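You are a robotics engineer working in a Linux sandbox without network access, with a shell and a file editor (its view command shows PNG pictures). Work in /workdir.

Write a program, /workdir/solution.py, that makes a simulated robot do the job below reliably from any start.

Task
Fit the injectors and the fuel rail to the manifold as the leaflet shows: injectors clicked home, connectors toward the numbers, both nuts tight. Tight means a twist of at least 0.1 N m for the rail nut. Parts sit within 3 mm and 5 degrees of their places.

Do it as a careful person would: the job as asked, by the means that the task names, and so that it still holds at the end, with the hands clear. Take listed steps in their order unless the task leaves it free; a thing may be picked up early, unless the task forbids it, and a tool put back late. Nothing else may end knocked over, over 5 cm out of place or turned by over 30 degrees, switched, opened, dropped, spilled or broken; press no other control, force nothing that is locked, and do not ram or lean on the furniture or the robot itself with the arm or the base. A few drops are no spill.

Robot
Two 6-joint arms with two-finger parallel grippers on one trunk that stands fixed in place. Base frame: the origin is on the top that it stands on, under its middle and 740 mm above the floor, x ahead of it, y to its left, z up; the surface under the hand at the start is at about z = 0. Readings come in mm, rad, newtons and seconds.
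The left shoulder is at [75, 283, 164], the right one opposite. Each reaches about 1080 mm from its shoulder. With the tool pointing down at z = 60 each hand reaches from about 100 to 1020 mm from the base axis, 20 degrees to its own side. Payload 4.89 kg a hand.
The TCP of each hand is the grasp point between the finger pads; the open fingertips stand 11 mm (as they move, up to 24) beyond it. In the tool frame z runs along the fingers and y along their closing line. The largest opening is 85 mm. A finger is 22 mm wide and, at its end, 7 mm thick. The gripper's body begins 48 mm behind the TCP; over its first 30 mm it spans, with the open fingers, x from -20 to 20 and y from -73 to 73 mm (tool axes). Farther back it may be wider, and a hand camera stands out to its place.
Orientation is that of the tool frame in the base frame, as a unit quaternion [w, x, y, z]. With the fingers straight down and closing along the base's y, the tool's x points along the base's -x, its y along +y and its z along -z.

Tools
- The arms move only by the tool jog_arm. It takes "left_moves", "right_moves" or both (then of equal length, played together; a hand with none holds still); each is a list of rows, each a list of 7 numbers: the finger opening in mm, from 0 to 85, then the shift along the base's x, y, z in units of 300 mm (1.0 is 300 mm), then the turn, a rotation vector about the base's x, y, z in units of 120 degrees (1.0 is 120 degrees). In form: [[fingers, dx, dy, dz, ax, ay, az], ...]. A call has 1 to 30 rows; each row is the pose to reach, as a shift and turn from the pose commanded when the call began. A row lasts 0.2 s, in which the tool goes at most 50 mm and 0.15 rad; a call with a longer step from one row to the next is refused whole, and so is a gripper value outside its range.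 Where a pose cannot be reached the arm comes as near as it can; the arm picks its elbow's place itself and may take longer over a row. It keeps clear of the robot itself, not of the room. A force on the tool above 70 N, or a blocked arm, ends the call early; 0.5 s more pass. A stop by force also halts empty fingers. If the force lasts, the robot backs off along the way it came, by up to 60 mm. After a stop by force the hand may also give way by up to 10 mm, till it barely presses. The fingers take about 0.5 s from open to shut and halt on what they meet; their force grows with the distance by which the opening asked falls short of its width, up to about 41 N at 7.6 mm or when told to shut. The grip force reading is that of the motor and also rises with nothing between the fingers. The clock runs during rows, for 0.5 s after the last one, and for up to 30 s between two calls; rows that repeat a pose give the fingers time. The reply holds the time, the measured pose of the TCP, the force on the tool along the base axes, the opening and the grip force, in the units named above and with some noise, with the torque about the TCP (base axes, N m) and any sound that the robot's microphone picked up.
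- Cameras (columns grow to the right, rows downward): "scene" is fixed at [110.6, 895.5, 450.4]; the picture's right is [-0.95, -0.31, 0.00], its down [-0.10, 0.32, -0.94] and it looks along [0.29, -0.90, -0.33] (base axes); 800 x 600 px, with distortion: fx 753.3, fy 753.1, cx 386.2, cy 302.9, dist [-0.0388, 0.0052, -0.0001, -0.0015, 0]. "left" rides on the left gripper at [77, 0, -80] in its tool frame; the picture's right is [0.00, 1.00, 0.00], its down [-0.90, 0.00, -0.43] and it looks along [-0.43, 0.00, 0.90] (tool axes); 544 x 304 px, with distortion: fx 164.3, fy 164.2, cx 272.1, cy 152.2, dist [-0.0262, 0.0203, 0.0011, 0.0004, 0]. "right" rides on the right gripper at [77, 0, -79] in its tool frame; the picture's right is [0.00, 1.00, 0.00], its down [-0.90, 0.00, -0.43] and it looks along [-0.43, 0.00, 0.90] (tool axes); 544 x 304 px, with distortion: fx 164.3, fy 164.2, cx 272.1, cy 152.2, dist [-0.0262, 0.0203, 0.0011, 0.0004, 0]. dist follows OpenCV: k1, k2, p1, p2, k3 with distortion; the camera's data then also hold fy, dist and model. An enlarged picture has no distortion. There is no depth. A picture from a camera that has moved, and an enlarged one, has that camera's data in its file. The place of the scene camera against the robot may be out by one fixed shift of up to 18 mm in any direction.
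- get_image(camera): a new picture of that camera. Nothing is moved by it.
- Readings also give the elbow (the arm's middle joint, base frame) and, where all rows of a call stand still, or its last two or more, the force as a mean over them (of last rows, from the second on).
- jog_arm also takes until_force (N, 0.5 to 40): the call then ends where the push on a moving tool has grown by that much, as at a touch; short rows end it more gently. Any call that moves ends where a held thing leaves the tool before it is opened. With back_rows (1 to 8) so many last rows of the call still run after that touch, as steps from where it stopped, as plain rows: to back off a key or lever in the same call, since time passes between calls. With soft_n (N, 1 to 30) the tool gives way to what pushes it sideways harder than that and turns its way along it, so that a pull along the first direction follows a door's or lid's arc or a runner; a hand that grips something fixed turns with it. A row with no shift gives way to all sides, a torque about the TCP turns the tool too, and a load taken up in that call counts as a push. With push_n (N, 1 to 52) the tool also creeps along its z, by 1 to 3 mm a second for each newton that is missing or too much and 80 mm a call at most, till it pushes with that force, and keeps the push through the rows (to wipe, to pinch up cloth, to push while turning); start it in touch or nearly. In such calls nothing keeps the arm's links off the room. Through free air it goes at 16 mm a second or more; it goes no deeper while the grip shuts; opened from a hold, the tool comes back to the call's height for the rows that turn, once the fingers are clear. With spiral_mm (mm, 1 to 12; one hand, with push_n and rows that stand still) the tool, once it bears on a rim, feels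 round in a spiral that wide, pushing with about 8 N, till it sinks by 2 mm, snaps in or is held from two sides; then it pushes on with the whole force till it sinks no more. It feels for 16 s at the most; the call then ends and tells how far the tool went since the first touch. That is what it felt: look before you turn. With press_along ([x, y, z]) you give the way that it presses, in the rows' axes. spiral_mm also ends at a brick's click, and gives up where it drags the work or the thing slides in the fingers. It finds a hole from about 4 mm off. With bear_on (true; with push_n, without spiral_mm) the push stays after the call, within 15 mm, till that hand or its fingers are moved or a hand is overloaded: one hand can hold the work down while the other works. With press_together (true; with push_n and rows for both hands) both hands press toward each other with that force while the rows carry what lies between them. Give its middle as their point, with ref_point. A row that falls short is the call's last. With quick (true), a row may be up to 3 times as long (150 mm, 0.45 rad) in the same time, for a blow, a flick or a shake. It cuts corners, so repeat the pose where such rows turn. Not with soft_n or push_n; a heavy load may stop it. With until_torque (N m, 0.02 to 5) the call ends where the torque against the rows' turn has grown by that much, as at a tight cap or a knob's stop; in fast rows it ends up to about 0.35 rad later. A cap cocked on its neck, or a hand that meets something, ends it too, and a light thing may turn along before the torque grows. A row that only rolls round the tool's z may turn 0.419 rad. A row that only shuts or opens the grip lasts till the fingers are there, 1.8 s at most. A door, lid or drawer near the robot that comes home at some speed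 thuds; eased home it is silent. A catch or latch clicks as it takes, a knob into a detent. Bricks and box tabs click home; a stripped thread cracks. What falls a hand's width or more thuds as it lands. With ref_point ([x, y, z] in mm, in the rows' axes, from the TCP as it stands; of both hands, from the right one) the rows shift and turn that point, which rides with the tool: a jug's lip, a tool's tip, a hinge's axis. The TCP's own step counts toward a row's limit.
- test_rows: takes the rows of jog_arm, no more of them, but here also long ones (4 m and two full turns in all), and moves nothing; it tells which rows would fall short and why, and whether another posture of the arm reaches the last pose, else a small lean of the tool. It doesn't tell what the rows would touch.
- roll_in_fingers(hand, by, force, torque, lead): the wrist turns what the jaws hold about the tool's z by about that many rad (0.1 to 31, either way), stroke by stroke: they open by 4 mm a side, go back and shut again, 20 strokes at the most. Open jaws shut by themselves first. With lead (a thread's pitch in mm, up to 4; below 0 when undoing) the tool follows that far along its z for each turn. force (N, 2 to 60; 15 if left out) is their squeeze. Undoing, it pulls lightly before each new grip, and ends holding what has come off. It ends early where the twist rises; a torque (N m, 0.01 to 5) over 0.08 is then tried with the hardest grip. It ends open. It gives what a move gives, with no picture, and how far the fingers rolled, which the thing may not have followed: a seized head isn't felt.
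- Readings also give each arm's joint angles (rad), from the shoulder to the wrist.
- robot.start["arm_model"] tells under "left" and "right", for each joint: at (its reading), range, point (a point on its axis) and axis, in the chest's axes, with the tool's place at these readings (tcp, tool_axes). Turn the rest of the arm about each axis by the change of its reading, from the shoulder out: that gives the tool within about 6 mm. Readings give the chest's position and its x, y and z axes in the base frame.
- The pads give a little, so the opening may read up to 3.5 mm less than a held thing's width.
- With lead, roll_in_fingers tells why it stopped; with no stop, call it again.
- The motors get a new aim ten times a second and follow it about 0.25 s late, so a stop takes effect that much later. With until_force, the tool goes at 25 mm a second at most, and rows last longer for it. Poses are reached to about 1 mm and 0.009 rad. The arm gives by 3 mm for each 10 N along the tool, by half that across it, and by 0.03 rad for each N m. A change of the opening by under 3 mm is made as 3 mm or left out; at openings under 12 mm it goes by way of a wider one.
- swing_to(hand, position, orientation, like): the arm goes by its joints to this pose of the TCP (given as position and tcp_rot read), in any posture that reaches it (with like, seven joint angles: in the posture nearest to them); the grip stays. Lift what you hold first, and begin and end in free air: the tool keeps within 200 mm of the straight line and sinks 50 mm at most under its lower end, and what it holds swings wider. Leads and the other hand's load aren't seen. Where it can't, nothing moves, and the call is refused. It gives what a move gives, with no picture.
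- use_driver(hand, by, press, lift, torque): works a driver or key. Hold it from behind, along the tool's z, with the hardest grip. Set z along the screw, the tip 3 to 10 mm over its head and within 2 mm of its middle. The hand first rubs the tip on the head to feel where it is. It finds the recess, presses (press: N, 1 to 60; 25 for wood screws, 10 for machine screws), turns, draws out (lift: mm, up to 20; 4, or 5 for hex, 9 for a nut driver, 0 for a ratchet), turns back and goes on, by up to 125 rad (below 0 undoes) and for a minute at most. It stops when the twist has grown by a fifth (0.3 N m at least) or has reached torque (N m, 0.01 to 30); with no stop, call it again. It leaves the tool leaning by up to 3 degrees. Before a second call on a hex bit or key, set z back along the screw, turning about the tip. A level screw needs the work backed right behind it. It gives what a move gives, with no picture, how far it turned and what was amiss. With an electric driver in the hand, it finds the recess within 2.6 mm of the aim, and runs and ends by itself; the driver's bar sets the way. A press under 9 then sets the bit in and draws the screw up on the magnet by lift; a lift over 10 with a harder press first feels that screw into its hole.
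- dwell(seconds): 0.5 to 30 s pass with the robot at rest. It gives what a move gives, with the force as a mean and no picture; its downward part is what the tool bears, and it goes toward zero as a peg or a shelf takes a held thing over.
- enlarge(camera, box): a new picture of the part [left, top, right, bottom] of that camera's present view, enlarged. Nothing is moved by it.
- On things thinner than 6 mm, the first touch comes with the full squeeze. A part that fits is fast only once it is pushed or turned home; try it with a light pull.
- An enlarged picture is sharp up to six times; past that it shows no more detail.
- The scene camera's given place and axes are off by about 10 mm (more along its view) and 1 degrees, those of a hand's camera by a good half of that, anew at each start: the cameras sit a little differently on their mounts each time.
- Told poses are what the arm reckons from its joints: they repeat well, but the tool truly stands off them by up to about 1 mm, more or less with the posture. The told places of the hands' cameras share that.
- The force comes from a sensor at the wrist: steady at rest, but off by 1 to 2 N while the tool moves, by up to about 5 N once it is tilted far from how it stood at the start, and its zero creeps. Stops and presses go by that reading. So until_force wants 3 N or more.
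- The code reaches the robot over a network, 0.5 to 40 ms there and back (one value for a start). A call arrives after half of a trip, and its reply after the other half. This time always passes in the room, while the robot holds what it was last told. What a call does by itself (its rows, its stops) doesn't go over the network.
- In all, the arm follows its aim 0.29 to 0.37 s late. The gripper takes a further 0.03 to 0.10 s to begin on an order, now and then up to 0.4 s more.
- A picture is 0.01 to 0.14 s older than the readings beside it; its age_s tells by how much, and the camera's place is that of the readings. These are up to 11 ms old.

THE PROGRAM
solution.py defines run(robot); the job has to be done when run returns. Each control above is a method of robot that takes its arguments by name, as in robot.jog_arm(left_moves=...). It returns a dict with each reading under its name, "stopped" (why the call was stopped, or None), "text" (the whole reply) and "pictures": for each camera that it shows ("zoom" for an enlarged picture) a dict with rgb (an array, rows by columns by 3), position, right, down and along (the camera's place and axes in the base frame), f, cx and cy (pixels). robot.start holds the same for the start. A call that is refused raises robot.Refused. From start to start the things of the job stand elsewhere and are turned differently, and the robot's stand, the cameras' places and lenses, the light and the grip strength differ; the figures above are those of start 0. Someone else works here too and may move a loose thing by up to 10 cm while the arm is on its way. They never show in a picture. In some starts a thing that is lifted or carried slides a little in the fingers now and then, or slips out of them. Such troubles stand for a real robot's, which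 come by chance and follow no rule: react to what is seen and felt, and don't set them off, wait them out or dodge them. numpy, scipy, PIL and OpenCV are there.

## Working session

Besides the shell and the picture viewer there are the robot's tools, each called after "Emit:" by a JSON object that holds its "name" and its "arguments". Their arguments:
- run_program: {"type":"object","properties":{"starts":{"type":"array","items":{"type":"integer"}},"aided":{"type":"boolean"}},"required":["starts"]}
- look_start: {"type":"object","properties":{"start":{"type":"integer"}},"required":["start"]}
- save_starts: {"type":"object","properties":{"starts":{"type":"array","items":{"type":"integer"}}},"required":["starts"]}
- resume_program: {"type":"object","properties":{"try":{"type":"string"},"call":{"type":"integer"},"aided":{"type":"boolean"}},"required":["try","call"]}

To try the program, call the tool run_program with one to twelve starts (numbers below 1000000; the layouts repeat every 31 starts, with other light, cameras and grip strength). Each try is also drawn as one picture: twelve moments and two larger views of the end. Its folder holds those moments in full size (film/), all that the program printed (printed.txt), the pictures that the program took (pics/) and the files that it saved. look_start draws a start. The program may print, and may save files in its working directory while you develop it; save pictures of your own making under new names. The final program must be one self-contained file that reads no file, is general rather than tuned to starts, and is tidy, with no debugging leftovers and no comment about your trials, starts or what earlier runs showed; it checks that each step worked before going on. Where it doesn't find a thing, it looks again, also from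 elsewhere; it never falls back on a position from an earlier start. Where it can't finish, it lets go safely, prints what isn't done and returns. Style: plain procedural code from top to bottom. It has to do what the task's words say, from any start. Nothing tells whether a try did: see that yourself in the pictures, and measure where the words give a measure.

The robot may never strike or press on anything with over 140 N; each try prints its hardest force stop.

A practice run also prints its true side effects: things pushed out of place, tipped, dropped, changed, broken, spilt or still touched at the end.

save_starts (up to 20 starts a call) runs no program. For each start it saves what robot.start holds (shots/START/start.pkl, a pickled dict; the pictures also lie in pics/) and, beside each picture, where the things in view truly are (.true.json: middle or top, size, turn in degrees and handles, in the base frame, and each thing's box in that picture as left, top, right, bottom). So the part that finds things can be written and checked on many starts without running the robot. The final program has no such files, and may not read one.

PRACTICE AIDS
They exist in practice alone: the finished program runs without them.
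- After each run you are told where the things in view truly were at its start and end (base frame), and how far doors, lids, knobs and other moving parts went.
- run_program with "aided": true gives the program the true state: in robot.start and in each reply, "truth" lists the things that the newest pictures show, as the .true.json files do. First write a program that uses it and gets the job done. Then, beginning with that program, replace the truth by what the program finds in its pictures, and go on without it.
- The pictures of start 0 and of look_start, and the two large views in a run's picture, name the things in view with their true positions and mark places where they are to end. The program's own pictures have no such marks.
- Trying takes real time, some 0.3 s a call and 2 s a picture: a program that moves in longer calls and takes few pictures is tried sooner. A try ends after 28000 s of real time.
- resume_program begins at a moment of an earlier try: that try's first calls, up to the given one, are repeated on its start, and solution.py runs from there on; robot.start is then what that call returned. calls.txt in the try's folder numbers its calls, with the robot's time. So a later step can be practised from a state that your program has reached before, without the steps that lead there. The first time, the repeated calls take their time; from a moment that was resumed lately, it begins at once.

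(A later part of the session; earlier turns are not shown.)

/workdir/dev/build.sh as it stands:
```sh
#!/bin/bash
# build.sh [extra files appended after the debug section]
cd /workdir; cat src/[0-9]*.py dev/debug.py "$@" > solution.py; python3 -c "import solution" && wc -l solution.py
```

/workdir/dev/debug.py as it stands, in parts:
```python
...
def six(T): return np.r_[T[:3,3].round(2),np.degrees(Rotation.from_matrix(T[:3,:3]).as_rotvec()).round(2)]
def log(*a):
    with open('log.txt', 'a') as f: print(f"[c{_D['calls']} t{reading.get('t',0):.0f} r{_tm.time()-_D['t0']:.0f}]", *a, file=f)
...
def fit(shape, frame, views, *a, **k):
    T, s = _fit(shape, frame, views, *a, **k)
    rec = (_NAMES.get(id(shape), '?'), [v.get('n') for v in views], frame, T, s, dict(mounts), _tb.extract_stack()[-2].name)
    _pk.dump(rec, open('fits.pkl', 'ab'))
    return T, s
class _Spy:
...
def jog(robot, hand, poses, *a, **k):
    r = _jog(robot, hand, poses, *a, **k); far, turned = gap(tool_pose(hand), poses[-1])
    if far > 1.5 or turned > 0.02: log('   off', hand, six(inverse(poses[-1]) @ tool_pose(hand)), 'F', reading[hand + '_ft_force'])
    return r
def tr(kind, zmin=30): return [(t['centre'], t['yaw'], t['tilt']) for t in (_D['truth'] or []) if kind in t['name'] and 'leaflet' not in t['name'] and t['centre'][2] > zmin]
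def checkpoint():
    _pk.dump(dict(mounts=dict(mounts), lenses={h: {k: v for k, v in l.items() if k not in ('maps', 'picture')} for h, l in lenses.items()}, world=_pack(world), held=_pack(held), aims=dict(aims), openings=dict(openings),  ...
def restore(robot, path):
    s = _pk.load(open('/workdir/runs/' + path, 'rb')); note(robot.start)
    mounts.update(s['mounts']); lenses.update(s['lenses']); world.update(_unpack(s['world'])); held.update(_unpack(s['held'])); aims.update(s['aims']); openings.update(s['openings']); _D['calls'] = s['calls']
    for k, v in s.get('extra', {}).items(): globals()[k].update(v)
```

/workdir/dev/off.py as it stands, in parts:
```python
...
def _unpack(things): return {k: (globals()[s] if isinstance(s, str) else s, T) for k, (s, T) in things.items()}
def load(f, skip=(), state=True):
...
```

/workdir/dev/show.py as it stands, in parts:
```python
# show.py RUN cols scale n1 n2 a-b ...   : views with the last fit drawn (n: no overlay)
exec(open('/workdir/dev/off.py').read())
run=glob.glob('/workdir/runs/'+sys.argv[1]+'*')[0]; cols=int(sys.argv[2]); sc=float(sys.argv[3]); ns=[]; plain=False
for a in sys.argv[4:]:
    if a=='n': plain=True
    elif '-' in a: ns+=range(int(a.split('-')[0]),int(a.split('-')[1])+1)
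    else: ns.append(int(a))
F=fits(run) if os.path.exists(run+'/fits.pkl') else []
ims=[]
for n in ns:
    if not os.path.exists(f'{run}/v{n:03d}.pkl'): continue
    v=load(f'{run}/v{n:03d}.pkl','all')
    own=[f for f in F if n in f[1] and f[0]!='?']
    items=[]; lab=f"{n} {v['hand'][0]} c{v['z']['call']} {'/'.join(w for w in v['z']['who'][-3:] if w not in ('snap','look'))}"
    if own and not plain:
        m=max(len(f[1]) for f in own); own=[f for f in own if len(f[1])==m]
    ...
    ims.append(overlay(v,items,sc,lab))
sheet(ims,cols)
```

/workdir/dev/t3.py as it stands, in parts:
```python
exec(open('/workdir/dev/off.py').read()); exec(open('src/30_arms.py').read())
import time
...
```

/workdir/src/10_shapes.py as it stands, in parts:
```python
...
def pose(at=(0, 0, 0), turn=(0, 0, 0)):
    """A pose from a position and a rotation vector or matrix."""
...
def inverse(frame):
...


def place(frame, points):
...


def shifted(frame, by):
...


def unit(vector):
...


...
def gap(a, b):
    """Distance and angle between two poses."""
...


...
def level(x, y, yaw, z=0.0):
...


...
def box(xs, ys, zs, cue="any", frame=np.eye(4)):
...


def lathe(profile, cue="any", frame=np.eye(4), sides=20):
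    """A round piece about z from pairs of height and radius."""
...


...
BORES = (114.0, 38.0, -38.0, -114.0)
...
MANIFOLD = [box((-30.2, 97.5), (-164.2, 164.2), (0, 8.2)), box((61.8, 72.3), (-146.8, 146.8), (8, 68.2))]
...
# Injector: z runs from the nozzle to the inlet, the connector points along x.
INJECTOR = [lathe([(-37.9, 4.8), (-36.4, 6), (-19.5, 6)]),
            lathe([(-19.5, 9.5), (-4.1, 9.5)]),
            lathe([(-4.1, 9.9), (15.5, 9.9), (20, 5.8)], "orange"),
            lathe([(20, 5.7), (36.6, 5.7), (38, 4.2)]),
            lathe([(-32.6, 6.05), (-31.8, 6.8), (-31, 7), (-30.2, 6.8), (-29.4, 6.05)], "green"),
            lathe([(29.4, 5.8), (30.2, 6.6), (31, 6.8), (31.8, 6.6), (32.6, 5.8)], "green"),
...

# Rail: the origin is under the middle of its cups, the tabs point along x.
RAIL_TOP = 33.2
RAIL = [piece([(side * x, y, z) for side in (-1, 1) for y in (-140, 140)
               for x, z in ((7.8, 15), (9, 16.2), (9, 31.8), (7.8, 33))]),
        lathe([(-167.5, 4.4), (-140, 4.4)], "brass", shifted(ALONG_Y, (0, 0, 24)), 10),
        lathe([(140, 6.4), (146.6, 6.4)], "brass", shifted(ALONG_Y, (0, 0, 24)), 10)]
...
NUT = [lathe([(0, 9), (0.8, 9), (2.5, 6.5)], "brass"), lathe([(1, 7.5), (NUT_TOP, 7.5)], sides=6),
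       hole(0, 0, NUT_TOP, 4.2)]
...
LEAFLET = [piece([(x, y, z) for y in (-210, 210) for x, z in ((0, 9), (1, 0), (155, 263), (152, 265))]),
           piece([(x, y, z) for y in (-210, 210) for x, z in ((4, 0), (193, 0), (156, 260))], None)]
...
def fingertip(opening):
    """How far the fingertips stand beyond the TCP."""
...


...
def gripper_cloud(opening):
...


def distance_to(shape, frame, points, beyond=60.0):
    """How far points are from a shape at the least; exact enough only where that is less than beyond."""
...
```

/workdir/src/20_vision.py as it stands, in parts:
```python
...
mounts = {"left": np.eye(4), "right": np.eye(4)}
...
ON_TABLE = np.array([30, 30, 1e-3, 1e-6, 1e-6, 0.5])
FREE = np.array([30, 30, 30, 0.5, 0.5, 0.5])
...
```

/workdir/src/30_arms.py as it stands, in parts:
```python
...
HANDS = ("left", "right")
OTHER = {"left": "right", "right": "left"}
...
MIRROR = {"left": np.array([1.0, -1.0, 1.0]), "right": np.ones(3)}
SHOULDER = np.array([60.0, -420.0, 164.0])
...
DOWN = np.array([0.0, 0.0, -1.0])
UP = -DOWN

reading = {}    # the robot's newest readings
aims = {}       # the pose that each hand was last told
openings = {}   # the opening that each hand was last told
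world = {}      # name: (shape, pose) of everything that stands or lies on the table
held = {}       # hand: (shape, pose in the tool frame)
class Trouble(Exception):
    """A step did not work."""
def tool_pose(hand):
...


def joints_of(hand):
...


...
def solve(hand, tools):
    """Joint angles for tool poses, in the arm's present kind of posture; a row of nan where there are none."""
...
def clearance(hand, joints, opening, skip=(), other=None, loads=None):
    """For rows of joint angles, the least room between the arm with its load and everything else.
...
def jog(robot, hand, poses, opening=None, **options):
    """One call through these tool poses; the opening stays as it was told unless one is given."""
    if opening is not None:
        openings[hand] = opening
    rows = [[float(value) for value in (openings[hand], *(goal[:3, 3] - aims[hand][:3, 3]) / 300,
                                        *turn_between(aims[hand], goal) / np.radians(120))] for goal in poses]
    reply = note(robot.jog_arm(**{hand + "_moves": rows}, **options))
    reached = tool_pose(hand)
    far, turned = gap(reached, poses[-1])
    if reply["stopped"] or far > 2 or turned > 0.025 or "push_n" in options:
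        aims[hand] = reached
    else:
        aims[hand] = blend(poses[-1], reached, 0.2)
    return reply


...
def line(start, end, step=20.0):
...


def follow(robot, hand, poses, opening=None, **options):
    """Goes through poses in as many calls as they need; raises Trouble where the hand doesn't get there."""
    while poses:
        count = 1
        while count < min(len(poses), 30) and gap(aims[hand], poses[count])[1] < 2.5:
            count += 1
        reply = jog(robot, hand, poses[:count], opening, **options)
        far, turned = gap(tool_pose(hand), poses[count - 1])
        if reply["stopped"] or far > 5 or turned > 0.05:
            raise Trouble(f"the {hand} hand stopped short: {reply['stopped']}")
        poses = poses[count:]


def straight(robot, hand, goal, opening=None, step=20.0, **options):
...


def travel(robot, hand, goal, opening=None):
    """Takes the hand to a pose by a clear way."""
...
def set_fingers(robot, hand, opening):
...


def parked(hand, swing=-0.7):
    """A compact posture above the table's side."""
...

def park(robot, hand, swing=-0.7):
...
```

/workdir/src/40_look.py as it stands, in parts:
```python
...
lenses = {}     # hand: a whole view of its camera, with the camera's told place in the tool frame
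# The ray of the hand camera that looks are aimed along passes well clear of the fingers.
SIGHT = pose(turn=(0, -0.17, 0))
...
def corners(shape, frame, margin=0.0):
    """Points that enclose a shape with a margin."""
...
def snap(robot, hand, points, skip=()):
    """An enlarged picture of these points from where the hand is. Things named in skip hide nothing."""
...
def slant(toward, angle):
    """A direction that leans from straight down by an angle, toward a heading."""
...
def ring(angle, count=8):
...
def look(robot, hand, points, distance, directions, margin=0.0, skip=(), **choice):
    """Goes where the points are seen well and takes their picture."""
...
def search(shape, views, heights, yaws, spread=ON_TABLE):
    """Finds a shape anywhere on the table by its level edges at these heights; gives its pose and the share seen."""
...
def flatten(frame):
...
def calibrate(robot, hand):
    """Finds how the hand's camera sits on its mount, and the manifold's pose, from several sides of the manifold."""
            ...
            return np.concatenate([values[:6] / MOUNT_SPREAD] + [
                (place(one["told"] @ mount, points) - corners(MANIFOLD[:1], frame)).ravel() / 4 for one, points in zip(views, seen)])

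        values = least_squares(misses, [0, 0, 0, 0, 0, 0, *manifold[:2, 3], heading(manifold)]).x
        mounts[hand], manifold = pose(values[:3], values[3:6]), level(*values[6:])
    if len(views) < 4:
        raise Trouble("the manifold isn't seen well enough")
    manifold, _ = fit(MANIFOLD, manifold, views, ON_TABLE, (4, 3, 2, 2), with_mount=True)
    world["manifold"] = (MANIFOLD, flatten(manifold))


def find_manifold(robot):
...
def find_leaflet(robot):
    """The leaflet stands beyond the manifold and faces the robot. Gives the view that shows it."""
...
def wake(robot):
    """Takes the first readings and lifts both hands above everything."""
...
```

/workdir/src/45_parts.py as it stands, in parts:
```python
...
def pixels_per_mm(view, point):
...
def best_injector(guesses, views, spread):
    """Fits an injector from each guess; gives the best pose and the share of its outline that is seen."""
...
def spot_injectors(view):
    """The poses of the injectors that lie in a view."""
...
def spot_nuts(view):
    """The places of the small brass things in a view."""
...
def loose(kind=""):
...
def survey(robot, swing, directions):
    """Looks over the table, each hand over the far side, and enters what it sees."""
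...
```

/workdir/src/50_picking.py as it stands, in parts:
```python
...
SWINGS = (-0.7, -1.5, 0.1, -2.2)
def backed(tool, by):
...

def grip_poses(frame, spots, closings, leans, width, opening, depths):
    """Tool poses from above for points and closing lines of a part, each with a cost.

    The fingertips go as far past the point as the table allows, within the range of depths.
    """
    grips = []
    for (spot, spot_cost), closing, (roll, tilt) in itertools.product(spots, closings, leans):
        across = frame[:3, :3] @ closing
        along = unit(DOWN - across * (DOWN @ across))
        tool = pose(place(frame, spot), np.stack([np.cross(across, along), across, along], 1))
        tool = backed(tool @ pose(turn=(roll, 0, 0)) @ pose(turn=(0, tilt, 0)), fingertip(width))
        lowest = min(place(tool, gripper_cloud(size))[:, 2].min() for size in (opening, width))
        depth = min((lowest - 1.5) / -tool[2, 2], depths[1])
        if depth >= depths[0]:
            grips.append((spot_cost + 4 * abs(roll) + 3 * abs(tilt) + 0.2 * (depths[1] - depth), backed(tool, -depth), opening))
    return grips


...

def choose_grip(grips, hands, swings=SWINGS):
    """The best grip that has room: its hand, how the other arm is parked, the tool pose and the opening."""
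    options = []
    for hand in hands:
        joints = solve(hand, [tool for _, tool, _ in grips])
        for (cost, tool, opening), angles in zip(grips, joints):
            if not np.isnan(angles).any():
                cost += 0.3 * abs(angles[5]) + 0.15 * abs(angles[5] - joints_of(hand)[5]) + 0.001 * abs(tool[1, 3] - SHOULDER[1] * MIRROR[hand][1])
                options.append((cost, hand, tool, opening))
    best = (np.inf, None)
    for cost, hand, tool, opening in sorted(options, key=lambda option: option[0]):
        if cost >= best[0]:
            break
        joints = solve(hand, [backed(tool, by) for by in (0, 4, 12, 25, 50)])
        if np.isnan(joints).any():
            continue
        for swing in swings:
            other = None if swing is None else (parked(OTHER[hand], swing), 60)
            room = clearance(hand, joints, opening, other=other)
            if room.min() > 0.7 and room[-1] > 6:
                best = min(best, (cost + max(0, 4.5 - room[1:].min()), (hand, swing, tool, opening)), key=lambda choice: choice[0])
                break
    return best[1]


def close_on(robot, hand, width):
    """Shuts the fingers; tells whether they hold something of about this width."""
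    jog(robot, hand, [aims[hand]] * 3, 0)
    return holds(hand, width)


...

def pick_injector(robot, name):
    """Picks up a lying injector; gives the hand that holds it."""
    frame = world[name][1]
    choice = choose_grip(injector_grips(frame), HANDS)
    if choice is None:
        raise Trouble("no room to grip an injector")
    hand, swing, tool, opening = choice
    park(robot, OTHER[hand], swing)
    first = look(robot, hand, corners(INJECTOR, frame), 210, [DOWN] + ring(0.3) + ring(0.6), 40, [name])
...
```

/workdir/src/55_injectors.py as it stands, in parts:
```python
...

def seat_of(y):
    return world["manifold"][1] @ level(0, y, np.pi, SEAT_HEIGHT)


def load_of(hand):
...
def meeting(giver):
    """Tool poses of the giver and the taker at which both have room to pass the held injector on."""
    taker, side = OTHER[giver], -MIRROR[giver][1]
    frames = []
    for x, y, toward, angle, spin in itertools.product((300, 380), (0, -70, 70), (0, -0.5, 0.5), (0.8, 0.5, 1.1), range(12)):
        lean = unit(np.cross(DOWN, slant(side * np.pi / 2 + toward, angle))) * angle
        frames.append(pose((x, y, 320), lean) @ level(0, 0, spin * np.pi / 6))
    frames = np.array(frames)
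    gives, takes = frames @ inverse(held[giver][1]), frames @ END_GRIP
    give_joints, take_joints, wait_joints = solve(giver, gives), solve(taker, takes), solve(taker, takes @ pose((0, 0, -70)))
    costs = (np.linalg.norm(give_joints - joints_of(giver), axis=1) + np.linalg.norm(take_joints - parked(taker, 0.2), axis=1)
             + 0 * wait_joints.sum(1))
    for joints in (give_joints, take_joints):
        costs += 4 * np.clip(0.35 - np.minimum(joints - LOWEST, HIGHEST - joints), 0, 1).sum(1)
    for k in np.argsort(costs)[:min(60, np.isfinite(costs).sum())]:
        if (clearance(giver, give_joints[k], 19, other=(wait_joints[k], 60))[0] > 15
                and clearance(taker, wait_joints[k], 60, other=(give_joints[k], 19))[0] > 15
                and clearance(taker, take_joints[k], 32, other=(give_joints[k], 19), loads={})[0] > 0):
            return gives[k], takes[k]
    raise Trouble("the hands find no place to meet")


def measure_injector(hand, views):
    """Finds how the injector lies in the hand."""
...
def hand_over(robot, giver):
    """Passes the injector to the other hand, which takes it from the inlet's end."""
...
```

```bash
cd /workdir && python3 - <<'EOF'
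p='src/10_shapes.py'; s=open(p).read()
a=s.index('INJECTOR = ['); b=s.index('# Rail: the origin')
s=s[:a]+'''INJECTOR = [lathe([(-38, 4.9), (-36.8, 6), (-19.7, 6)]),
            lathe([(-19.7, 9.5), (-4.2, 9.5)]),
            lathe([(-4.2, 10), (15.5, 10), (19.8, 5.9)], "orange"),
            lathe([(19.8, 5.8), (35, 5.8), (37.5, 4.7)]),
            lathe([(-33, 6.05), (-32.3, 6.7), (-31.5, 6.9), (-30.7, 6.7), (-30, 6.05)], "green"),
            lathe([(29, 5.85), (29.7, 6.6), (30.5, 6.8), (31.3, 6.6), (32, 5.85)], "green"),
            box((-18, 0), (-8, 8), (-5.2, 5.2), "orange", pose((22.1, 0, 9.4), (0, -0.36, 0)))]

'''+s[b:]
open(p,'w').write(s)

p='src/30_arms.py'; s=open(p).read()
s=s.replace('''    if reply["stopped"] or far > 2 or turned > 0.025 or "push_n" in options:
        aims[hand] = reached
''','''    if "push_n" in options:
        aims[hand] = reached @ pose((0, 0, GIVE * options["push_n"] + 2))
    elif reply["stopped"] or far > 2 or turned > 0.025:
        aims[hand] = reached
''')
s=s.replace('''UP = -DOWN
''','''UP = -DOWN
GIVE = 0.3      # how far the arm gives along the tool, for each newton
''')
s=s.replace('''        far, turned = gap(tool_pose(hand), poses[count - 1])
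        if reply["stopped"] or far > 5''','''        if not reply["stopped"] and 2 < gap(tool_pose(hand), poses[count - 1])[0] < 20:
            reply = jog(robot, hand, line(aims[hand], poses[count - 1]), opening, **options)
        far, turned = gap(tool_pose(hand), poses[count - 1])
        if reply["stopped"] or far > 5''')
open(p,'w').write(s)

p='src/40_look.py'; s=open(p).read()
s=s.replace('''    world["manifold"] = (MANIFOLD, flatten(manifold))

''','''    manifolds[hand] = flatten(manifold)
    world["manifold"] = (MANIFOLD, manifolds[hand])

''')
s=s.replace('''# The ray of the hand camera''','''manifolds = {}  # hand: the manifold's pose as that arm reckons it
# The ray of the hand camera''')
open(p,'w').write(s)
p='dev/debug.py'; s=open(p).read()
s=s.replace("for k in ('done',) if","for k in ('done','manifolds') if")
open(p,'w').write(s)

p='src/50_picking.py'; s=open(p).read()
a=s.index('def choose_grip')
s=s[:a]+'''def rail_grips(frame):
    spots = [((0, y, 24), abs(y) / 10) for y in (0, -12, 12)]
    leans = [(0, tilt) for tilt in (0, -0.2, 0.2, -0.4, 0.4)]
    return grip_poses(frame, spots, np.array([(1, 0, 0), (-1, 0, 0)]), leans, 18, 40, (8, 14))


def nut_grips(frame):
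    """The nut is held across two flats, above its flange."""
    closings = [level(0, 0, np.pi / 6 + k * np.pi / 3)[:3, 0] for k in range(6)]
    leans = [(0, tilt) for tilt in (0, -0.25, 0.25, -0.5, 0.5)]
    return [(cost + extra, tool, opening) for opening, extra in ((28, 0.0), (21, 1.0))
            for cost, tool, _ in grip_poses(frame, [((0, 0, 8), 0.0)], closings, leans, 13, opening, (0, 4))]


'''+s[a:]
a=s.index('def pick_injector')
s=s[:a]+'''def best_nut(frame, views, spread):
    """Fits a nut at several turns about its axis; gives the best pose and the share of its outline that is seen."""
    scale = max(pixels_per_mm(view, frame[:3, 3]) for view in views)
    reaches = np.maximum(np.array([2.5, 1.5, 1, 0.6, 0.5]) * scale, 2).round()
    return max((fit(NUT, frame @ level(0, 0, turn), views, spread, reaches) for turn in np.radians([0, -15, 15, 30])),
               key=lambda found: found[1])


def sight(shape, frame, view):
    """The pose of the part that lies about there in a view; None if there is none."""
    if shape is RAIL:
        found, share = search(RAIL, [view], (RAIL_TOP,), np.radians(np.arange(0, 360, 3)))
        seen = [found] if share > 0.55 else []
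    elif shape is NUT:
        fits = [best_nut(spot, [view], ON_TABLE) for spot in spot_nuts(view)]
        seen = [found for found, share in fits if share > 0.4]
    else:
        seen = spot_injectors(view)
    return min((found for found in seen if gap(found, frame)[0] < 25), key=lambda found: gap(found, frame)[0], default=None)


def refine(shape, frame, views):
    if shape is RAIL:
        return fit(RAIL, frame, views, ON_TABLE, (8, 5, 3, 2))
    return best_nut(frame, views, ON_TABLE) if shape is NUT else best_injector([frame], views, FREE / 3)


def pick(robot, name, grips_for, width, hands=HANDS):
    """Looks at a loose part from two sides and picks it up; gives the hand that holds it."""
    shape, frame = world[name]
    choice = choose_grip(grips_for(frame), hands)
    if choice is None:
        raise Trouble("no room to grip")
    hand, swing, tool, opening = choice
    park(robot, OTHER[hand], swing)
    first = look(robot, hand, corners(shape, frame), 330 if shape is RAIL else 210, [DOWN] + ring(0.3) + ring(0.6), 25, [name])
    frame = sight(shape, frame, first)
    if frame is None:
        raise Trouble("the part isn't where it was")
    world[name] = (shape, frame)
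    _, _, tool, opening = choose_grip(grips_for(frame), [hand], [None])
    travel(robot, hand, backed(tool, 50), 50)
    second = snap(robot, hand, corners(shape, frame, 8), [name])
    frame, share = refine(shape, frame, [first, second])
    log('part', name, six(frame), round(share, 2))
    world[name] = (shape, frame)
    _, _, tool, opening = choose_grip(grips_for(frame), [hand], [None])
    log('grip', hand, swing, six(inverse(frame) @ tool), opening)
    travel(robot, hand, backed(tool, 50), opening)
    straight(robot, hand, backed(tool, 22))
    straight(robot, hand, tool, step=5, until_force=8)
    if not close_on(robot, hand, width):
        raise Trouble("the part isn't gripped")
    held[hand] = (shape, inverse(tool_pose(hand)) @ world.pop(name)[1])
    straight(robot, hand, backed(tool, 50), step=10)
    return hand
'''
open(p,'w').write(s)

p='src/55_injectors.py'; s=open(p).read()
s=s.replace('''def seat_of(y):
    return world["manifold"][1] @ level''','''def seat_of(hand, y):
    return manifolds[hand] @ level''')
s=s.replace('''    for x, y, toward, angle, spin in itertools.product((300, 380), (0, -70, 70), (0, -0.5, 0.5), (0.8, 0.5, 1.1), range(12)):''','''    spots = itertools.product((230, 330), (0, -80, 80), (200, 290))
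    for spot, toward, angle, spin in itertools.product(spots, (0, -0.5, 0.5), (0.8, 0.5, 1.1), range(12)):''')
s=s.replace("pose((x, y, 320), lean)","pose(spot, lean)").replace("+ 0 * wait_joints.sum(1))","+ frames[:, 2, 3] / 200 + 0 * wait_joints.sum(1))")
s+='''

def carry_to(robot, hand, goal, **options):
    """Takes the held part straight to a pose."""
    straight(robot, hand, goal @ inverse(held[hand][1]), **options)


def feel_to(robot, hand, goal, force):
    """Takes the held part slowly toward a pose until it touches."""
    return jog(robot, hand, line(aims[hand], goal @ inverse(held[hand][1]), 3), until_force=force)


def clicked(reply):
    return any(line.startswith("heard") and ("snap" in line or "click" in line) for line in reply["text"].splitlines())


def press(robot, hand, forces):
    """Pushes harder and harder until something clicks; tells whether it did."""
    return any(clicked(jog(robot, hand, [aims[hand]] * 6, push_n=force, soft_n=3)) for force in forces)


def let_go(robot, hand, name, opening, rise=50):
    """Opens the fingers and draws back; the part is entered under this name."""
    world[name] = (held[hand][0], load_of(hand))
    del held[hand]
    set_fingers(robot, hand, opening)
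    straight(robot, hand, backed(tool_pose(hand), rise), step=30)


def seat_injector(robot, hand, number):
    other, seat = OTHER[hand], seat_of(hand, BORES[number])
    park(robot, other)
    travel(robot, hand, shifted(seat, UP * 45) @ inverse(held[hand][1]))
    points = corners(INJECTOR, load_of(hand), 4)
    directions = [slant(-MIRROR[hand][1] * toward, angle) for angle in (1.0, 0.8) for toward in (1.0, 0.7, 1.3, 0.4)]
    measure_injector(hand, [look(robot, other, points, 220, directions, 5), snap(robot, hand, points)])
    carry_to(robot, hand, shifted(seat, UP * 26))
    reply = feel_to(robot, hand, shifted(seat, UP * -6), 8)
    log('touch', six(inverse(seat) @ load_of(hand)))
    home = clicked(reply) or press(robot, hand, (18, 28, 40, 50))
    log('pressed', home, six(inverse(seat) @ load_of(hand)))
    name = f"injector {number + 1}"
    let_go(robot, hand, name, 40)
    points = corners(INJECTOR, seat, 4)
    frame, share = best_injector([seat], [snap(robot, side, points, [name]) for side in HANDS], FREE / 4)
    log('seated', six(inverse(seat) @ frame), round(share, 2), tr('inj'))
    world[name] = (INJECTOR, frame)
'''
open(p,'w').write(s)
EOF
cat > dev/x2.py <<'EOF'
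def prepare(robot):
    wake(robot); find_manifold(robot); v=find_leaflet(robot)
    for h in HANDS[::-1]:
        park(robot,OTHER[h]); calibrate(robot,h); log(h,six(mounts[h]),six(world['manifold'][1]))
    world['leaflet']=(LEAFLET,flatten(fit(LEAFLET,world['leaflet'][1],[v],ON_TABLE)[0]))
    survey(robot,-1.5,[DOWN]+ring(0.25)+ring(0.5))
    for n,(s,T) in world.items(): log(n,six(T))
    checkpoint()
EOF
cat > dev/x3.py <<'EOF'
def run(robot):
    robot=_Spy(robot); restore(robot,'008_start0/state0051.pkl')
    manifolds.update(left=level(336.27,30.85,np.radians(-.12)),right=level(335.6,30.4,np.radians(.05)))
    for k in range(4):
        name=min(loose('inj'),key=lambda n:gap(world[n][1],manifolds['left'])[0])
        h=pick(robot,name,injector_grips,19)
        h=hand_over(robot,h)
        seat_injector(robot,h,k)
        checkpoint()
    h=pick(robot,'loose rail',rail_grips,18)
    snap(robot,h,corners(RAIL,load_of(h)))
    checkpoint()
EOF
dev/build.sh dev/x2.py dev/x3.py
```

```text
1334 solution.py
```

Emit:
{"name": "resume_program", "arguments": {"try": "008_start0", "call": 51, "aided": true}}

```text
start 0: the program crashed; ended at 97 s after 0 calls; force stops 0; side effects: none; picture: runs/011_start0/film.png
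truly, at the start (base frame, mm): fuel rail middle [186.0, -211.0, 17.0], turned 163.0 degrees; orange injector middle [451.0, 99.0, 13.0], turned 21.0 degrees; orange injector middle [437.0, 299.0, 9.0], turned -36.0 degrees; orange injector middle [153.0, 325.0, 9.0], turned -148.0 degrees; orange injector middle [298.0, 72.0, 15.0], turned -169.0 degrees; rail nut middle [553.0, -346.0, 7.0], turned 148.0 degrees; rail nut middle [461.0, -59.0, 7.0], turned -126.0 degrees; fuel rail leaflet middle [612.0, 178.0, 133.0], turned -92.0 degrees
truly, at the end (base frame, mm): fuel rail middle [186.0, -211.0, 17.0], turned 163.0 degrees; orange injector middle [451.0, 99.0, 13.0], turned 21.0 degrees; orange injector middle [437.0, 299.0, 9.0], turned -36.0 degrees; orange injector middle [153.0, 325.0, 9.0], turned -148.0 degrees; orange injector middle [298.0, 72.0, 15.0], turned -169.0 degrees; rail nut middle [553.0, -346.0, 7.0], turned 148.0 degrees; rail nut middle [461.0, -59.0, 7.0], turned -126.0 degrees; fuel rail leaflet middle [612.0, 178.0, 133.0], turned -92.0 degrees
Traceback (most recent call last):
  File "solution.py", line 1328, in run
    h=pick(robot,name,injector_grips,19)
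  File "solution.py", line 1128, in pick
    raise Trouble("no room to grip")
<run_path>.Trouble: no room to grip
```

```bash
cd /workdir && cat runs/011_start0/log.txt | grep -v "until_force': 8} |  |" | cut -c1-230
```

```text
cat: runs/011_start0/log.txt: No such file or directory
```

```bash
cd /workdir && cat > dev/x3.py <<'EOF'
def run(robot):
    robot=_Spy(robot); prepare(robot)
EOF
dev/build.sh dev/x2.py dev/x3.py
```

```text
1324 solution.py
```

Emit:
{"name": "run_program", "arguments": {"starts": [1,3,4,5,6,7,8,9,10,11], "aided": true}}

```text
start 1: the program ran to its end; ended at 95 s after 52 calls; force stops 0; side effects: none; picture: runs/012_start1/film.png
truly, at the start (base frame, mm): fuel rail middle [404.0, -295.0, 17.0], turned 62.0 degrees; orange injector middle [224.0, 73.0, 9.0], turned -49.0 degrees; orange injector middle [318.0, -42.0, 17.0], turned -104.0 degrees; orange injector middle [317.0, 419.0, 9.0], turned 67.0 degrees; orange injector middle [179.0, 214.0, 9.0], turned 53.0 degrees; rail nut middle [200.0, -79.0, 7.0], turned -75.0 degrees; rail nut middle [248.0, -98.0, 7.0], turned -66.0 degrees; fuel rail leaflet middle [637.0, 123.0, 133.0], turned -98.0 degrees
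truly, at the end (base frame, mm): fuel rail middle [404.0, -295.0, 17.0], turned 62.0 degrees; orange injector middle [224.0, 73.0, 9.0], turned -49.0 degrees; orange injector middle [318.0, -42.0, 17.0], turned -104.0 degrees; orange injector middle [317.0, 419.0, 9.0], turned 67.0 degrees; orange injector middle [179.0, 214.0, 9.0], turned 53.0 degrees; rail nut middle [200.0, -79.0, 7.0], turned -75.0 degrees; rail nut middle [248.0, -98.0, 7.0], turned -66.0 degrees; fuel rail leaflet middle [637.0, 123.0, 133.0], turned -98.0 degrees

start 3: the program ran to its end; ended at 89 s after 49 calls; force stops 0; side effects: none; picture: runs/012_start3/film.png
truly, at the start (base frame, mm): fuel rail middle [326.0, -313.0, 17.0], turned -145.0 degrees; orange injector middle [331.0, 30.0, 17.0], turned -100.0 degrees; orange injector middle [499.0, 168.0, 9.0], turned -88.0 degrees; orange injector middle [219.0, 157.0, 9.0], turned 96.0 degrees; orange injector middle [199.0, 351.0, 9.0], turned -70.0 degrees; rail nut middle [477.0, -70.0, 7.0], turned 18.0 degrees; rail nut middle [247.0, -113.0, 7.0], turned -114.0 degrees; fuel rail leaflet middle [655.0, 120.0, 133.0], turned -90.0 degrees
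truly, at the end (base frame, mm): fuel rail middle [326.0, -313.0, 17.0], turned -145.0 degrees; orange injector middle [331.0, 30.0, 17.0], turned -100.0 degrees; orange injector middle [499.0, 168.0, 9.0], turned -88.0 degrees; orange injector middle [219.0, 157.0, 9.0], turned 96.0 degrees; orange injector middle [199.0, 351.0, 9.0], turned -70.0 degrees; rail nut middle [477.0, -70.0, 7.0], turned 18.0 degrees; rail nut middle [247.0, -113.0, 7.0], turned -114.0 degrees; fuel rail leaflet middle [655.0, 120.0, 133.0], turned -90.0 degrees

start 4: the program ran to its end; ended at 92 s after 50 calls; force stops 0; side effects: none; picture: runs/012_start4/film.png
truly, at the start (base frame, mm): fuel rail middle [437.0, -241.0, 17.0], turned -102.0 degrees; orange injector middle [455.0, 196.0, 10.0], turned 3.0 degrees; orange injector middle [276.0, 416.0, 9.0], turned -1.0 degrees; orange injector middle [230.0, 119.0, 9.0], turned -3.0 degrees; rail nut middle [307.0, -250.0, 7.0], turned -100.0 degrees; rail nut middle [218.0, 2.0, 7.0], turned 123.0 degrees; fuel rail leaflet middle [630.0, 27.0, 133.0], turned -93.0 degrees
truly, at the end (base frame, mm): fuel rail middle [437.0, -241.0, 17.0], turned -102.0 degrees; orange injector middle [84.0, 298.0, 9.0], turned 64.0 degrees; orange injector middle [455.0, 196.0, 10.0], turned 3.0 degrees; orange injector middle [276.0, 416.0, 9.0], turned -1.0 degrees; orange injector middle [230.0, 119.0, 9.0], turned -3.0 degrees; rail nut middle [218.0, 2.0, 7.0], turned 123.0 degrees

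start 5: the program ran to its end; ended at 94 s after 51 calls; force stops 0; side effects: none; picture: runs/012_start5/film.png
truly, at the start (base frame, mm): fuel rail middle [247.0, -213.0, 17.0], turned 106.0 degrees; orange injector middle [300.0, 34.0, 14.0], turned 179.0 degrees; orange injector middle [225.0, 96.0, 9.0], turned 41.0 degrees; orange injector middle [203.0, 198.0, 9.0], turned -152.0 degrees; rail nut middle [528.0, -41.0, 7.0], turned 170.0 degrees; rail nut middle [241.0, -13.0, 7.0], turned 31.0 degrees; fuel rail leaflet middle [553.0, 208.0, 133.0], turned -91.0 degrees
truly, at the end (base frame, mm): fuel rail middle [247.0, -213.0, 17.0], turned 106.0 degrees; orange injector middle [300.0, 34.0, 14.0], turned 179.0 degrees; orange injector middle [225.0, 96.0, 9.0], turned 41.0 degrees; orange injector middle [203.0, 198.0, 9.0], turned -152.0 degrees; orange injector middle [114.0, 249.0, 9.0], turned 1.0 degrees; rail nut middle [241.0, -13.0, 7.0], turned 31.0 degrees; fuel rail leaflet middle [553.0, 208.0, 133.0], turned -91.0 degrees

start 6: the program ran to its end; ended at 93 s after 51 calls; force stops 0; side effects: none; picture: runs/012_start6/film.png
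truly, at the start (base frame, mm): fuel rail middle [374.0, -423.0, 17.0], turned -83.0 degrees; orange injector middle [57.0, 274.0, 9.0], turned 126.0 degrees; orange injector middle [388.0, -125.0, 9.0], turned -48.0 degrees; orange injector middle [243.0, 298.0, 9.0], turned -103.0 degrees; orange injector middle [286.0, 364.0, 9.0], turned 26.0 degrees; rail nut middle [166.0, -376.0, 7.0], turned -107.0 degrees; rail nut middle [204.0, -334.0, 7.0], turned -168.0 degrees
truly, at the end (base frame, mm): fuel rail middle [374.0, -423.0, 17.0], turned -83.0 degrees; orange injector middle [57.0, 274.0, 9.0], turned 126.0 degrees; orange injector middle [388.0, -125.0, 9.0], turned -48.0 degrees; orange injector middle [243.0, 298.0, 9.0], turned -103.0 degrees; orange injector middle [286.0, 364.0, 9.0], turned 26.0 degrees; rail nut middle [166.0, -376.0, 7.0], turned -107.0 degrees; rail nut middle [204.0, -334.0, 7.0], turned -168.0 degrees; fuel rail leaflet middle [548.0, -1.0, 133.0], turned -93.0 degrees

start 7: the program ran to its end; ended at 95 s after 50 calls; force stops 0; side effects: none; picture: runs/012_start7/film.png
truly, at the start (base frame, mm): fuel rail middle [239.0, -259.0, 17.0], turned -153.0 degrees; orange injector middle [200.0, 288.0, 9.0], turned 85.0 degrees; orange injector middle [359.0, 294.0, 17.0], turned 70.0 degrees; orange injector middle [259.0, 322.0, 9.0], turned 139.0 degrees; orange injector middle [212.0, 365.0, 9.0], turned 48.0 degrees; rail nut middle [473.0, 84.0, 7.0], turned -108.0 degrees; rail nut middle [224.0, 80.0, 7.0], turned 41.0 degrees; fuel rail leaflet middle [634.0, 112.0, 133.0], turned -80.0 degrees
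truly, at the end (base frame, mm): fuel rail middle [239.0, -259.0, 17.0], turned -153.0 degrees; orange injector middle [200.0, 288.0, 9.0], turned 85.0 degrees; orange injector middle [359.0, 294.0, 17.0], turned 70.0 degrees; orange injector middle [259.0, 322.0, 9.0], turned 139.0 degrees; orange injector middle [212.0, 365.0, 9.0], turned 48.0 degrees; rail nut middle [473.0, 84.0, 7.0], turned -108.0 degrees; rail nut middle [224.0, 80.0, 7.0], turned 41.0 degrees; fuel rail leaflet middle [634.0, 112.0, 133.0], turned -80.0 degrees

start 8: the program ran to its end; ended at 91 s after 52 calls; force stops 0; side effects: none; picture: runs/012_start8/film.png
truly, at the start (base frame, mm): fuel rail middle [382.0, -344.0, 17.0], turned -164.0 degrees; orange injector middle [215.0, 100.0, 9.0], turned -95.0 degrees; orange injector middle [199.0, -21.0, 9.0], turned 69.0 degrees; orange injector middle [417.0, 207.0, 13.0], turned 87.0 degrees; orange injector middle [458.0, 258.0, 9.0], turned -27.0 degrees; rail nut middle [487.0, -199.0, 7.0], turned 67.0 degrees; rail nut middle [240.0, -155.0, 7.0], turned -96.0 degrees; fuel rail leaflet middle [669.0, -18.0, 133.0], turned -90.0 degrees
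truly, at the end (base frame, mm): fuel rail middle [382.0, -344.0, 17.0], turned -164.0 degrees; orange injector middle [215.0, 100.0, 9.0], turned -95.0 degrees; orange injector middle [199.0, -21.0, 9.0], turned 69.0 degrees; orange injector middle [417.0, 207.0, 13.0], turned 87.0 degrees; orange injector middle [458.0, 258.0, 9.0], turned -27.0 degrees; rail nut middle [487.0, -199.0, 7.0], turned 67.0 degrees; rail nut middle [240.0, -155.0, 7.0], turned -96.0 degrees

start 9: the program ran to its end; ended at 91 s after 51 calls; force stops 0; side effects: none; picture: runs/012_start9/film.png
truly, at the start (base frame, mm): fuel rail middle [256.0, -248.0, 17.0], turned 47.0 degrees; orange injector middle [241.0, 457.0, 9.0], turned -102.0 degrees; orange injector middle [244.0, -15.0, 12.0], turned 164.0 degrees; orange injector middle [432.0, 168.0, 9.0], turned 136.0 degrees; orange injector middle [475.0, 317.0, 9.0], turned 90.0 degrees; rail nut middle [202.0, 70.0, 7.0], turned 97.0 degrees; rail nut middle [455.0, -91.0, 7.0], turned -154.0 degrees; fuel rail leaflet middle [602.0, 30.0, 133.0], turned -94.0 degrees
truly, at the end (base frame, mm): fuel rail middle [256.0, -248.0, 17.0], turned 47.0 degrees; orange injector middle [241.0, 457.0, 9.0], turned -102.0 degrees; orange injector middle [244.0, -15.0, 12.0], turned 164.0 degrees; orange injector middle [432.0, 168.0, 9.0], turned 136.0 degrees; orange injector middle [475.0, 317.0, 9.0], turned 90.0 degrees; rail nut middle [202.0, 70.0, 7.0], turned 97.0 degrees; rail nut middle [455.0, -91.0, 7.0], turned -154.0 degrees; fuel rail leaflet middle [602.0, 30.0, 133.0], turned -94.0 degrees

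start 10: the program crashed; ended at 22 s after 12 calls; force stops 0; side effects: none; picture: runs/012_start10/film.png
truly, at the start (base frame, mm): fuel rail middle [255.0, -202.0, 17.0], turned 37.0 degrees; orange injector middle [481.0, 251.0, 9.0], turned 151.0 degrees; orange injector middle [291.0, 149.0, 14.0], turned 160.0 degrees; orange injector middle [232.0, 555.0, 9.0], turned 74.0 degrees; orange injector middle [451.0, 423.0, 9.0], turned 138.0 degrees; rail nut middle [133.0, 2.0, 7.0], turned 21.0 degrees; rail nut middle [576.0, -210.0, 7.0], turned -138.0 degrees; fuel rail leaflet middle [657.0, 93.0, 133.0], turned -96.0 degrees
truly, at the end (base frame, mm): fuel rail middle [255.0, -202.0, 17.0], turned 37.0 degrees; orange injector middle [481.0, 251.0, 9.0], turned 151.0 degrees; orange injector middle [291.0, 149.0, 14.0], turned 160.0 degrees; orange injector middle [232.0, 555.0, 9.0], turned 74.0 degrees; orange injector middle [451.0, 423.0, 9.0], turned 138.0 degrees; rail nut middle [133.0, 2.0, 7.0], turned 21.0 degrees; rail nut middle [576.0, -210.0, 7.0], turned -138.0 degrees
Traceback (most recent call last):
  File "solution.py", line 1324, in run
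    robot=_Spy(robot); prepare(robot)
                       ~~~~~~~^^^^^^^
  File "solution.py", line 1316, in prepare
    wake(robot); find_manifold(robot); v=find_leaflet(robot)
                                         ~~~~~~~~~~~~^^^^^^^
  File "solution.py", line 880, in find_leaflet
    raise Trouble("the leaflet isn't found")
<run_path>.Trouble: the leaflet isn't found

start 11: the program ran to its end; ended at 99 s after 52 calls; force stops 0; side effects: none; picture: runs/012_start11/film.png
truly, at the start (base frame, mm): fuel rail middle [381.0, -275.0, 17.0], turned -122.0 degrees; orange injector middle [262.0, 280.0, 17.0], turned 105.0 degrees; orange injector middle [77.0, 239.0, 9.0], turned -118.0 degrees; orange injector middle [394.0, 272.0, 16.0], turned -9.0 degrees; orange injector middle [163.0, 220.0, 9.0], turned 163.0 degrees; rail nut middle [228.0, 172.0, 7.0], turned 36.0 degrees; rail nut middle [162.0, 126.0, 7.0], turned -122.0 degrees; fuel rail leaflet middle [599.0, 196.0, 133.0], turned -94.0 degrees
truly, at the end (base frame, mm): fuel rail middle [381.0, -275.0, 17.0], turned -122.0 degrees; orange injector middle [262.0, 280.0, 17.0], turned 105.0 degrees; orange injector middle [77.0, 239.0, 9.0], turned -118.0 degrees; orange injector middle [394.0, 272.0, 16.0], turned -9.0 degrees; orange injector middle [163.0, 220.0, 9.0], turned 163.0 degrees; rail nut middle [228.0, 172.0, 7.0], turned 36.0 degrees; rail nut middle [162.0, 126.0, 7.0], turned -122.0 degrees; fuel rail leaflet middle [599.0, 196.0, 133.0], turned -94.0 degrees
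```

```bash
cd /workdir && python3 - <<'EOF'
p='src/50_picking.py'; s=open(p).read()
a=s.index('def grip_poses'); b=s.index('def close_on')
s=s[:a]+'''def grips_at(frame, spot, cost, closings, leans, width, play, depths):
    """Grips from above on a point of a part: cost, tool pose, opening and the width to be held.

    The fingertips go as far past the point as the table allows, within the range of depths. They open by
    one of the plays more than the width, the first being the best.
    """
    grips = []
    for closing, (roll, tilt), (rank, more) in itertools.product(closings, leans, enumerate(play)):
        across = frame[:3, :3] @ closing
        along = unit(DOWN - across * (DOWN @ across))
        tool = pose(place(frame, spot), np.stack([np.cross(across, along), across, along], 1))
        tool = backed(tool @ pose(turn=(roll, 0, 0)) @ pose(turn=(0, tilt, 0)), fingertip(width))
        lowest = place(tool, gripper_cloud(width + more))[:, 2].min()
        depth = min((lowest - 1.5) / -tool[2, 2], depths[1])
        if depth >= depths[0]:
            grips.append((cost + rank + 4 * abs(roll) + 3 * abs(tilt) + 0.2 * (depths[1] - depth),
                          backed(tool, -depth), width + more, width))
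    return grips


def injector_grips(frame):
    """The sleeve is the best place, as it leaves the body free for the other hand; else one of the ends."""
    across = unit(frame[:3, :3].T @ np.cross(frame[:3, 2], UP))
    leans = list(itertools.product((0, -0.18, 0.18), (0, -0.25, 0.25, -0.5, 0.5)))
    return [grip for z, cost, width in ((-17, 0, 19), (-23, 1, 19), (-33, 5, 13), (32, 8, 13), (38, 10, 13))
            for grip in grips_at(frame, (0, 0, z), cost, (across, -across), leans, width, (13, 6), (2.5, 8))]


def rail_grips(frame):
    leans = [(0, tilt) for tilt in (0, -0.2, 0.2, -0.4, 0.4)]
    return [grip for y in (0, -12, 12)
            for grip in grips_at(frame, (0, y, 24), abs(y) / 10, np.array([(1, 0, 0), (-1, 0, 0)]), leans, 18, (22, 10), (8, 14))]


def nut_grips(frame):
    """The nut is held across two flats, above its flange."""
    closings = [level(0, 0, np.pi / 6 + k * np.pi / 3)[:3, 0] for k in range(6)]
    return grips_at(frame, (0, 0, 8), 0, closings, [(0, tilt) for tilt in (0, -0.25, 0.25, -0.5, 0.5)], 13, (15, 8), (0, 4))


def choose_grip(grips, hands, swings=SWINGS):
    """The best grip that has room: its cost, its hand, how the other arm is parked, and the grip; or None."""
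    options = []
    for hand in hands:
        ways = solve(hand, [backed(grip[1], by) for grip in grips for by in (0, 4, 12, 25, 50)]).reshape(-1, 5, 6)
        for grip, way in zip(grips, ways):
            if not np.isnan(way).any():
                cost = (grip[0] + 0.3 * abs(way[0, 5]) + 0.15 * abs(way[0, 5] - joints_of(hand)[5])
                        + abs(grip[1][1, 3] - SHOULDER[1] * MIRROR[hand][1]) / 1000)
                options.append((cost, hand, way, grip))
    best = None
    for cost, hand, way, grip in sorted(options, key=lambda option: option[0]):
        if best and cost >= best[0]:
            break
        if clearance(hand, way[0], grip[2], other=(parked(OTHER[hand]) * (0, 1, 1, 1, 1, 1) + (-2.8, 0, 0, 0, 0, 0), 60))[0] < 0.7:
            continue
        for swing in swings:
            room = clearance(hand, way, grip[2], other=None if swing is None else (parked(OTHER[hand], swing), 60))
            if room.min() > 0.7 and room[-1] > 6:
                cost += max(0, 4.5 - room[1:].min())
                if not best or cost < best[0]:
                    best = (cost, hand, swing, grip)
                break
    return best


'''+s[b:]
s=s.replace('''        if clearance(hand, way[0], grip[2], other=(parked(OTHER[hand]) * (0, 1, 1, 1, 1, 1) + (-2.8, 0, 0, 0, 0, 0), 60))[0] < 0.7:
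            continue
''','''        fingers = place(grip[1], gripper_cloud(grip[2]))
        if any(distance_to(*thing, fingers, 5).min() < 0.7 for thing in world.values()):
            continue
''')
open(p,'w').write(s)
EOF
cat >> dev/off.py <<'EOF'
def state(path):
    s=pickle.load(open(path,'rb')); run=os.path.dirname(path)
    vs=[f for f in sorted(glob.glob(run+'/v*.pkl')) if pickle.load(open(f,'rb'))['call']<=s['calls']]
    load(vs[-1]); world.clear(); held.clear()
    mounts.update(s['mounts']); lenses.update(s['lenses']); world.update(_unpack(s['world'])); held.update(_unpack(s['held'])); aims.update(s['aims']); openings.update(s['openings'])
    for k, v in s.get('extra', {}).items(): globals()[k].update(v)
def log(*a): print(*a)
EOF
cat > dev/t6.py <<'EOF'
exec(open('/workdir/dev/off.py').read())
import time
for path in sorted(glob.glob('runs/008_start0/state*'))[:1]+sorted(glob.glob('runs/012*/state*')):
    state(path); print(path, six(world['manifold'][1])[[0,1,5]], 'rack' in world)
    for n in loose():
        sh,T=world[n]; t=time.time(); c=choose_grip((rail_grips if sh is RAIL else nut_grips if sh is NUT else injector_grips)(T),HANDS)
        if c is None or c[0]>3 or sh is NUT:
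            print('  ',n,place(T,(7,0,0) if sh is INJECTOR else (0,0,0)).round(), c and (round(c[0],1),c[1],c[2],c[3][2:],round(place(inverse(T)@c[3][1],(0,0,18))[2]),np.degrees(np.arccos(-c[3][1][2,2])).round()), round(time.time()-t,1))
    if len(loose('inj'))!=4 or not loose('rail'): print('   COUNT',loose())
EOF
python3 dev/t6.py | sed 's/np.float64//g; s/loose //'; python3 dev/show.py 012_start10 3 1.1 3-6
```

```text
runs/008_start0/state0051.pkl [336.27  30.85  -0.18] True
   injector 2 [298.  72.  10.] ((8.6), 'right', -0.7, (26, 13), 32, (0.0)) 0.1
   nut 4 [ 554. -345.    0.] ((0.3), 'right', -0.7, (28, 13), 10, (0.0)) 0.0
   nut 5 [463. -59.   0.] ((1.3), 'right', -0.7, (28, 13), 10, (14.0)) 0.2
runs/012_start1/state0052.pkl [335.73  30.71  -0.06] True
   injector 2 [320. -42.  10.] ((10.7), 'left', -0.7, (26, 13), 38, (0.0)) 0.2
   nut 4 [200. -77.   0.] ((0.5), 'left', -0.7, (28, 13), 10, (0.0)) 0.0
   nut 5 [246. -96.   0.] ((0.5), 'right', -0.7, (28, 13), 10, (0.0)) 0.0
runs/012_start11/state0052.pkl [284.87 129.34   0.04] True
   injector 2 [261. 278.  10.] ((4.4), 'right', -2.2, (32, 19), -24, (18.0)) 0.2
   injector 3 [390. 273.   8.] ((10.4), 'left', -0.7, (26, 13), 32, (0.0)) 0.3
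   nut 4 [160. 123.   0.] ((0.4), 'left', -0.7, (28, 13), 10, (0.0)) 0.0
   nut 5 [228. 173.   0.] ((0.5), 'left', -0.7, (28, 13), 10, (0.0)) 0.0
runs/012_start3/state0049.pkl [336.27  29.75   0.08] True
   injector 3 [328.  30.  10.] ((12.7), 'left', -0.7, (26, 13), 38, (18.0)) 0.2
   nut 4 [476. -68.   0.] ((0.7), 'left', -0.7, (28, 13), 10, (0.0)) 0.0
   nut 5 [ 248. -114.    0.] ((0.5), 'right', -0.7, (28, 13), 10, (0.0)) 0.0
runs/012_start4/state0050.pkl [335.98  30.06   0.21] True
   nut 4 [ 307. -250.    0.] ((0.3), 'right', -0.7, (28, 13), 10, (0.0)) 0.0
   nut 5 [219.   4.   0.] ((0.5), 'left', -0.7, (28, 13), 10, (0.0)) 0.0
runs/012_start5/state0051.pkl [335.51  30.45  -0.18] True
   injector 2 [301.  34.  10.] None 0.2
   nut 4 [530. -35.   0.] ((1.5), 'right', -0.7, (28, 13), 10, (14.0)) 0.0
   nut 5 [240. -11.   0.] ((0.5), 'left', -0.7, (28, 13), 10, (0.0)) 0.0
runs/012_start6/state0051.pkl [235.87 -70.26  -0.05] True
   injector 0 [242. 298.  10.] ((9.2), 'left', -0.7, (26, 13), 32, (14.0)) 0.1
   nut 4 [ 205. -335.    0.] ((0.8), 'left', 0.1, (28, 13), 10, (0.0)) 0.0
   nut 5 [ 167. -377.    0.] ((1.9), 'left', -2.2, (28, 13), 10, (14.0)) 0.3
runs/012_start7/state0050.pkl [334.85 130.37   0.02] True
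   injector 3 [359. 293.  10.] None 0.2
   nut 4 [224.  80.   0.] ((0.5), 'left', -0.7, (28, 13), 10, (0.0)) 0.0
   nut 5 [473.  86.   0.] ((0.6), 'left', -0.7, (28, 13), 10, (0.0)) 0.0
runs/012_start8/state0052.pkl [336.48  30.5   -0.07] True
   nut 4 [ 241. -155.    0.] ((0.5), 'right', -0.7, (28, 13), 10, (0.0)) 0.0
   nut 5 [ 487. -197.    0.] ((0.4), 'right', -0.7, (28, 13), 10, (0.0)) 0.0
runs/012_start9/state0051.pkl [285.56  30.44  -0.09] True
   injector 0 [243. -14.  10.] ((9.7), 'right', -0.7, (26, 13), 32, (10.0)) 0.1
   nut 4 [202.  70.   0.] ((0.5), 'left', -0.7, (28, 13), 10, (0.0)) 0.0
   nut 5 [455. -90.   0.] ((0.5), 'right', -0.7, (28, 13), 10, (0.0)) 0.0
```

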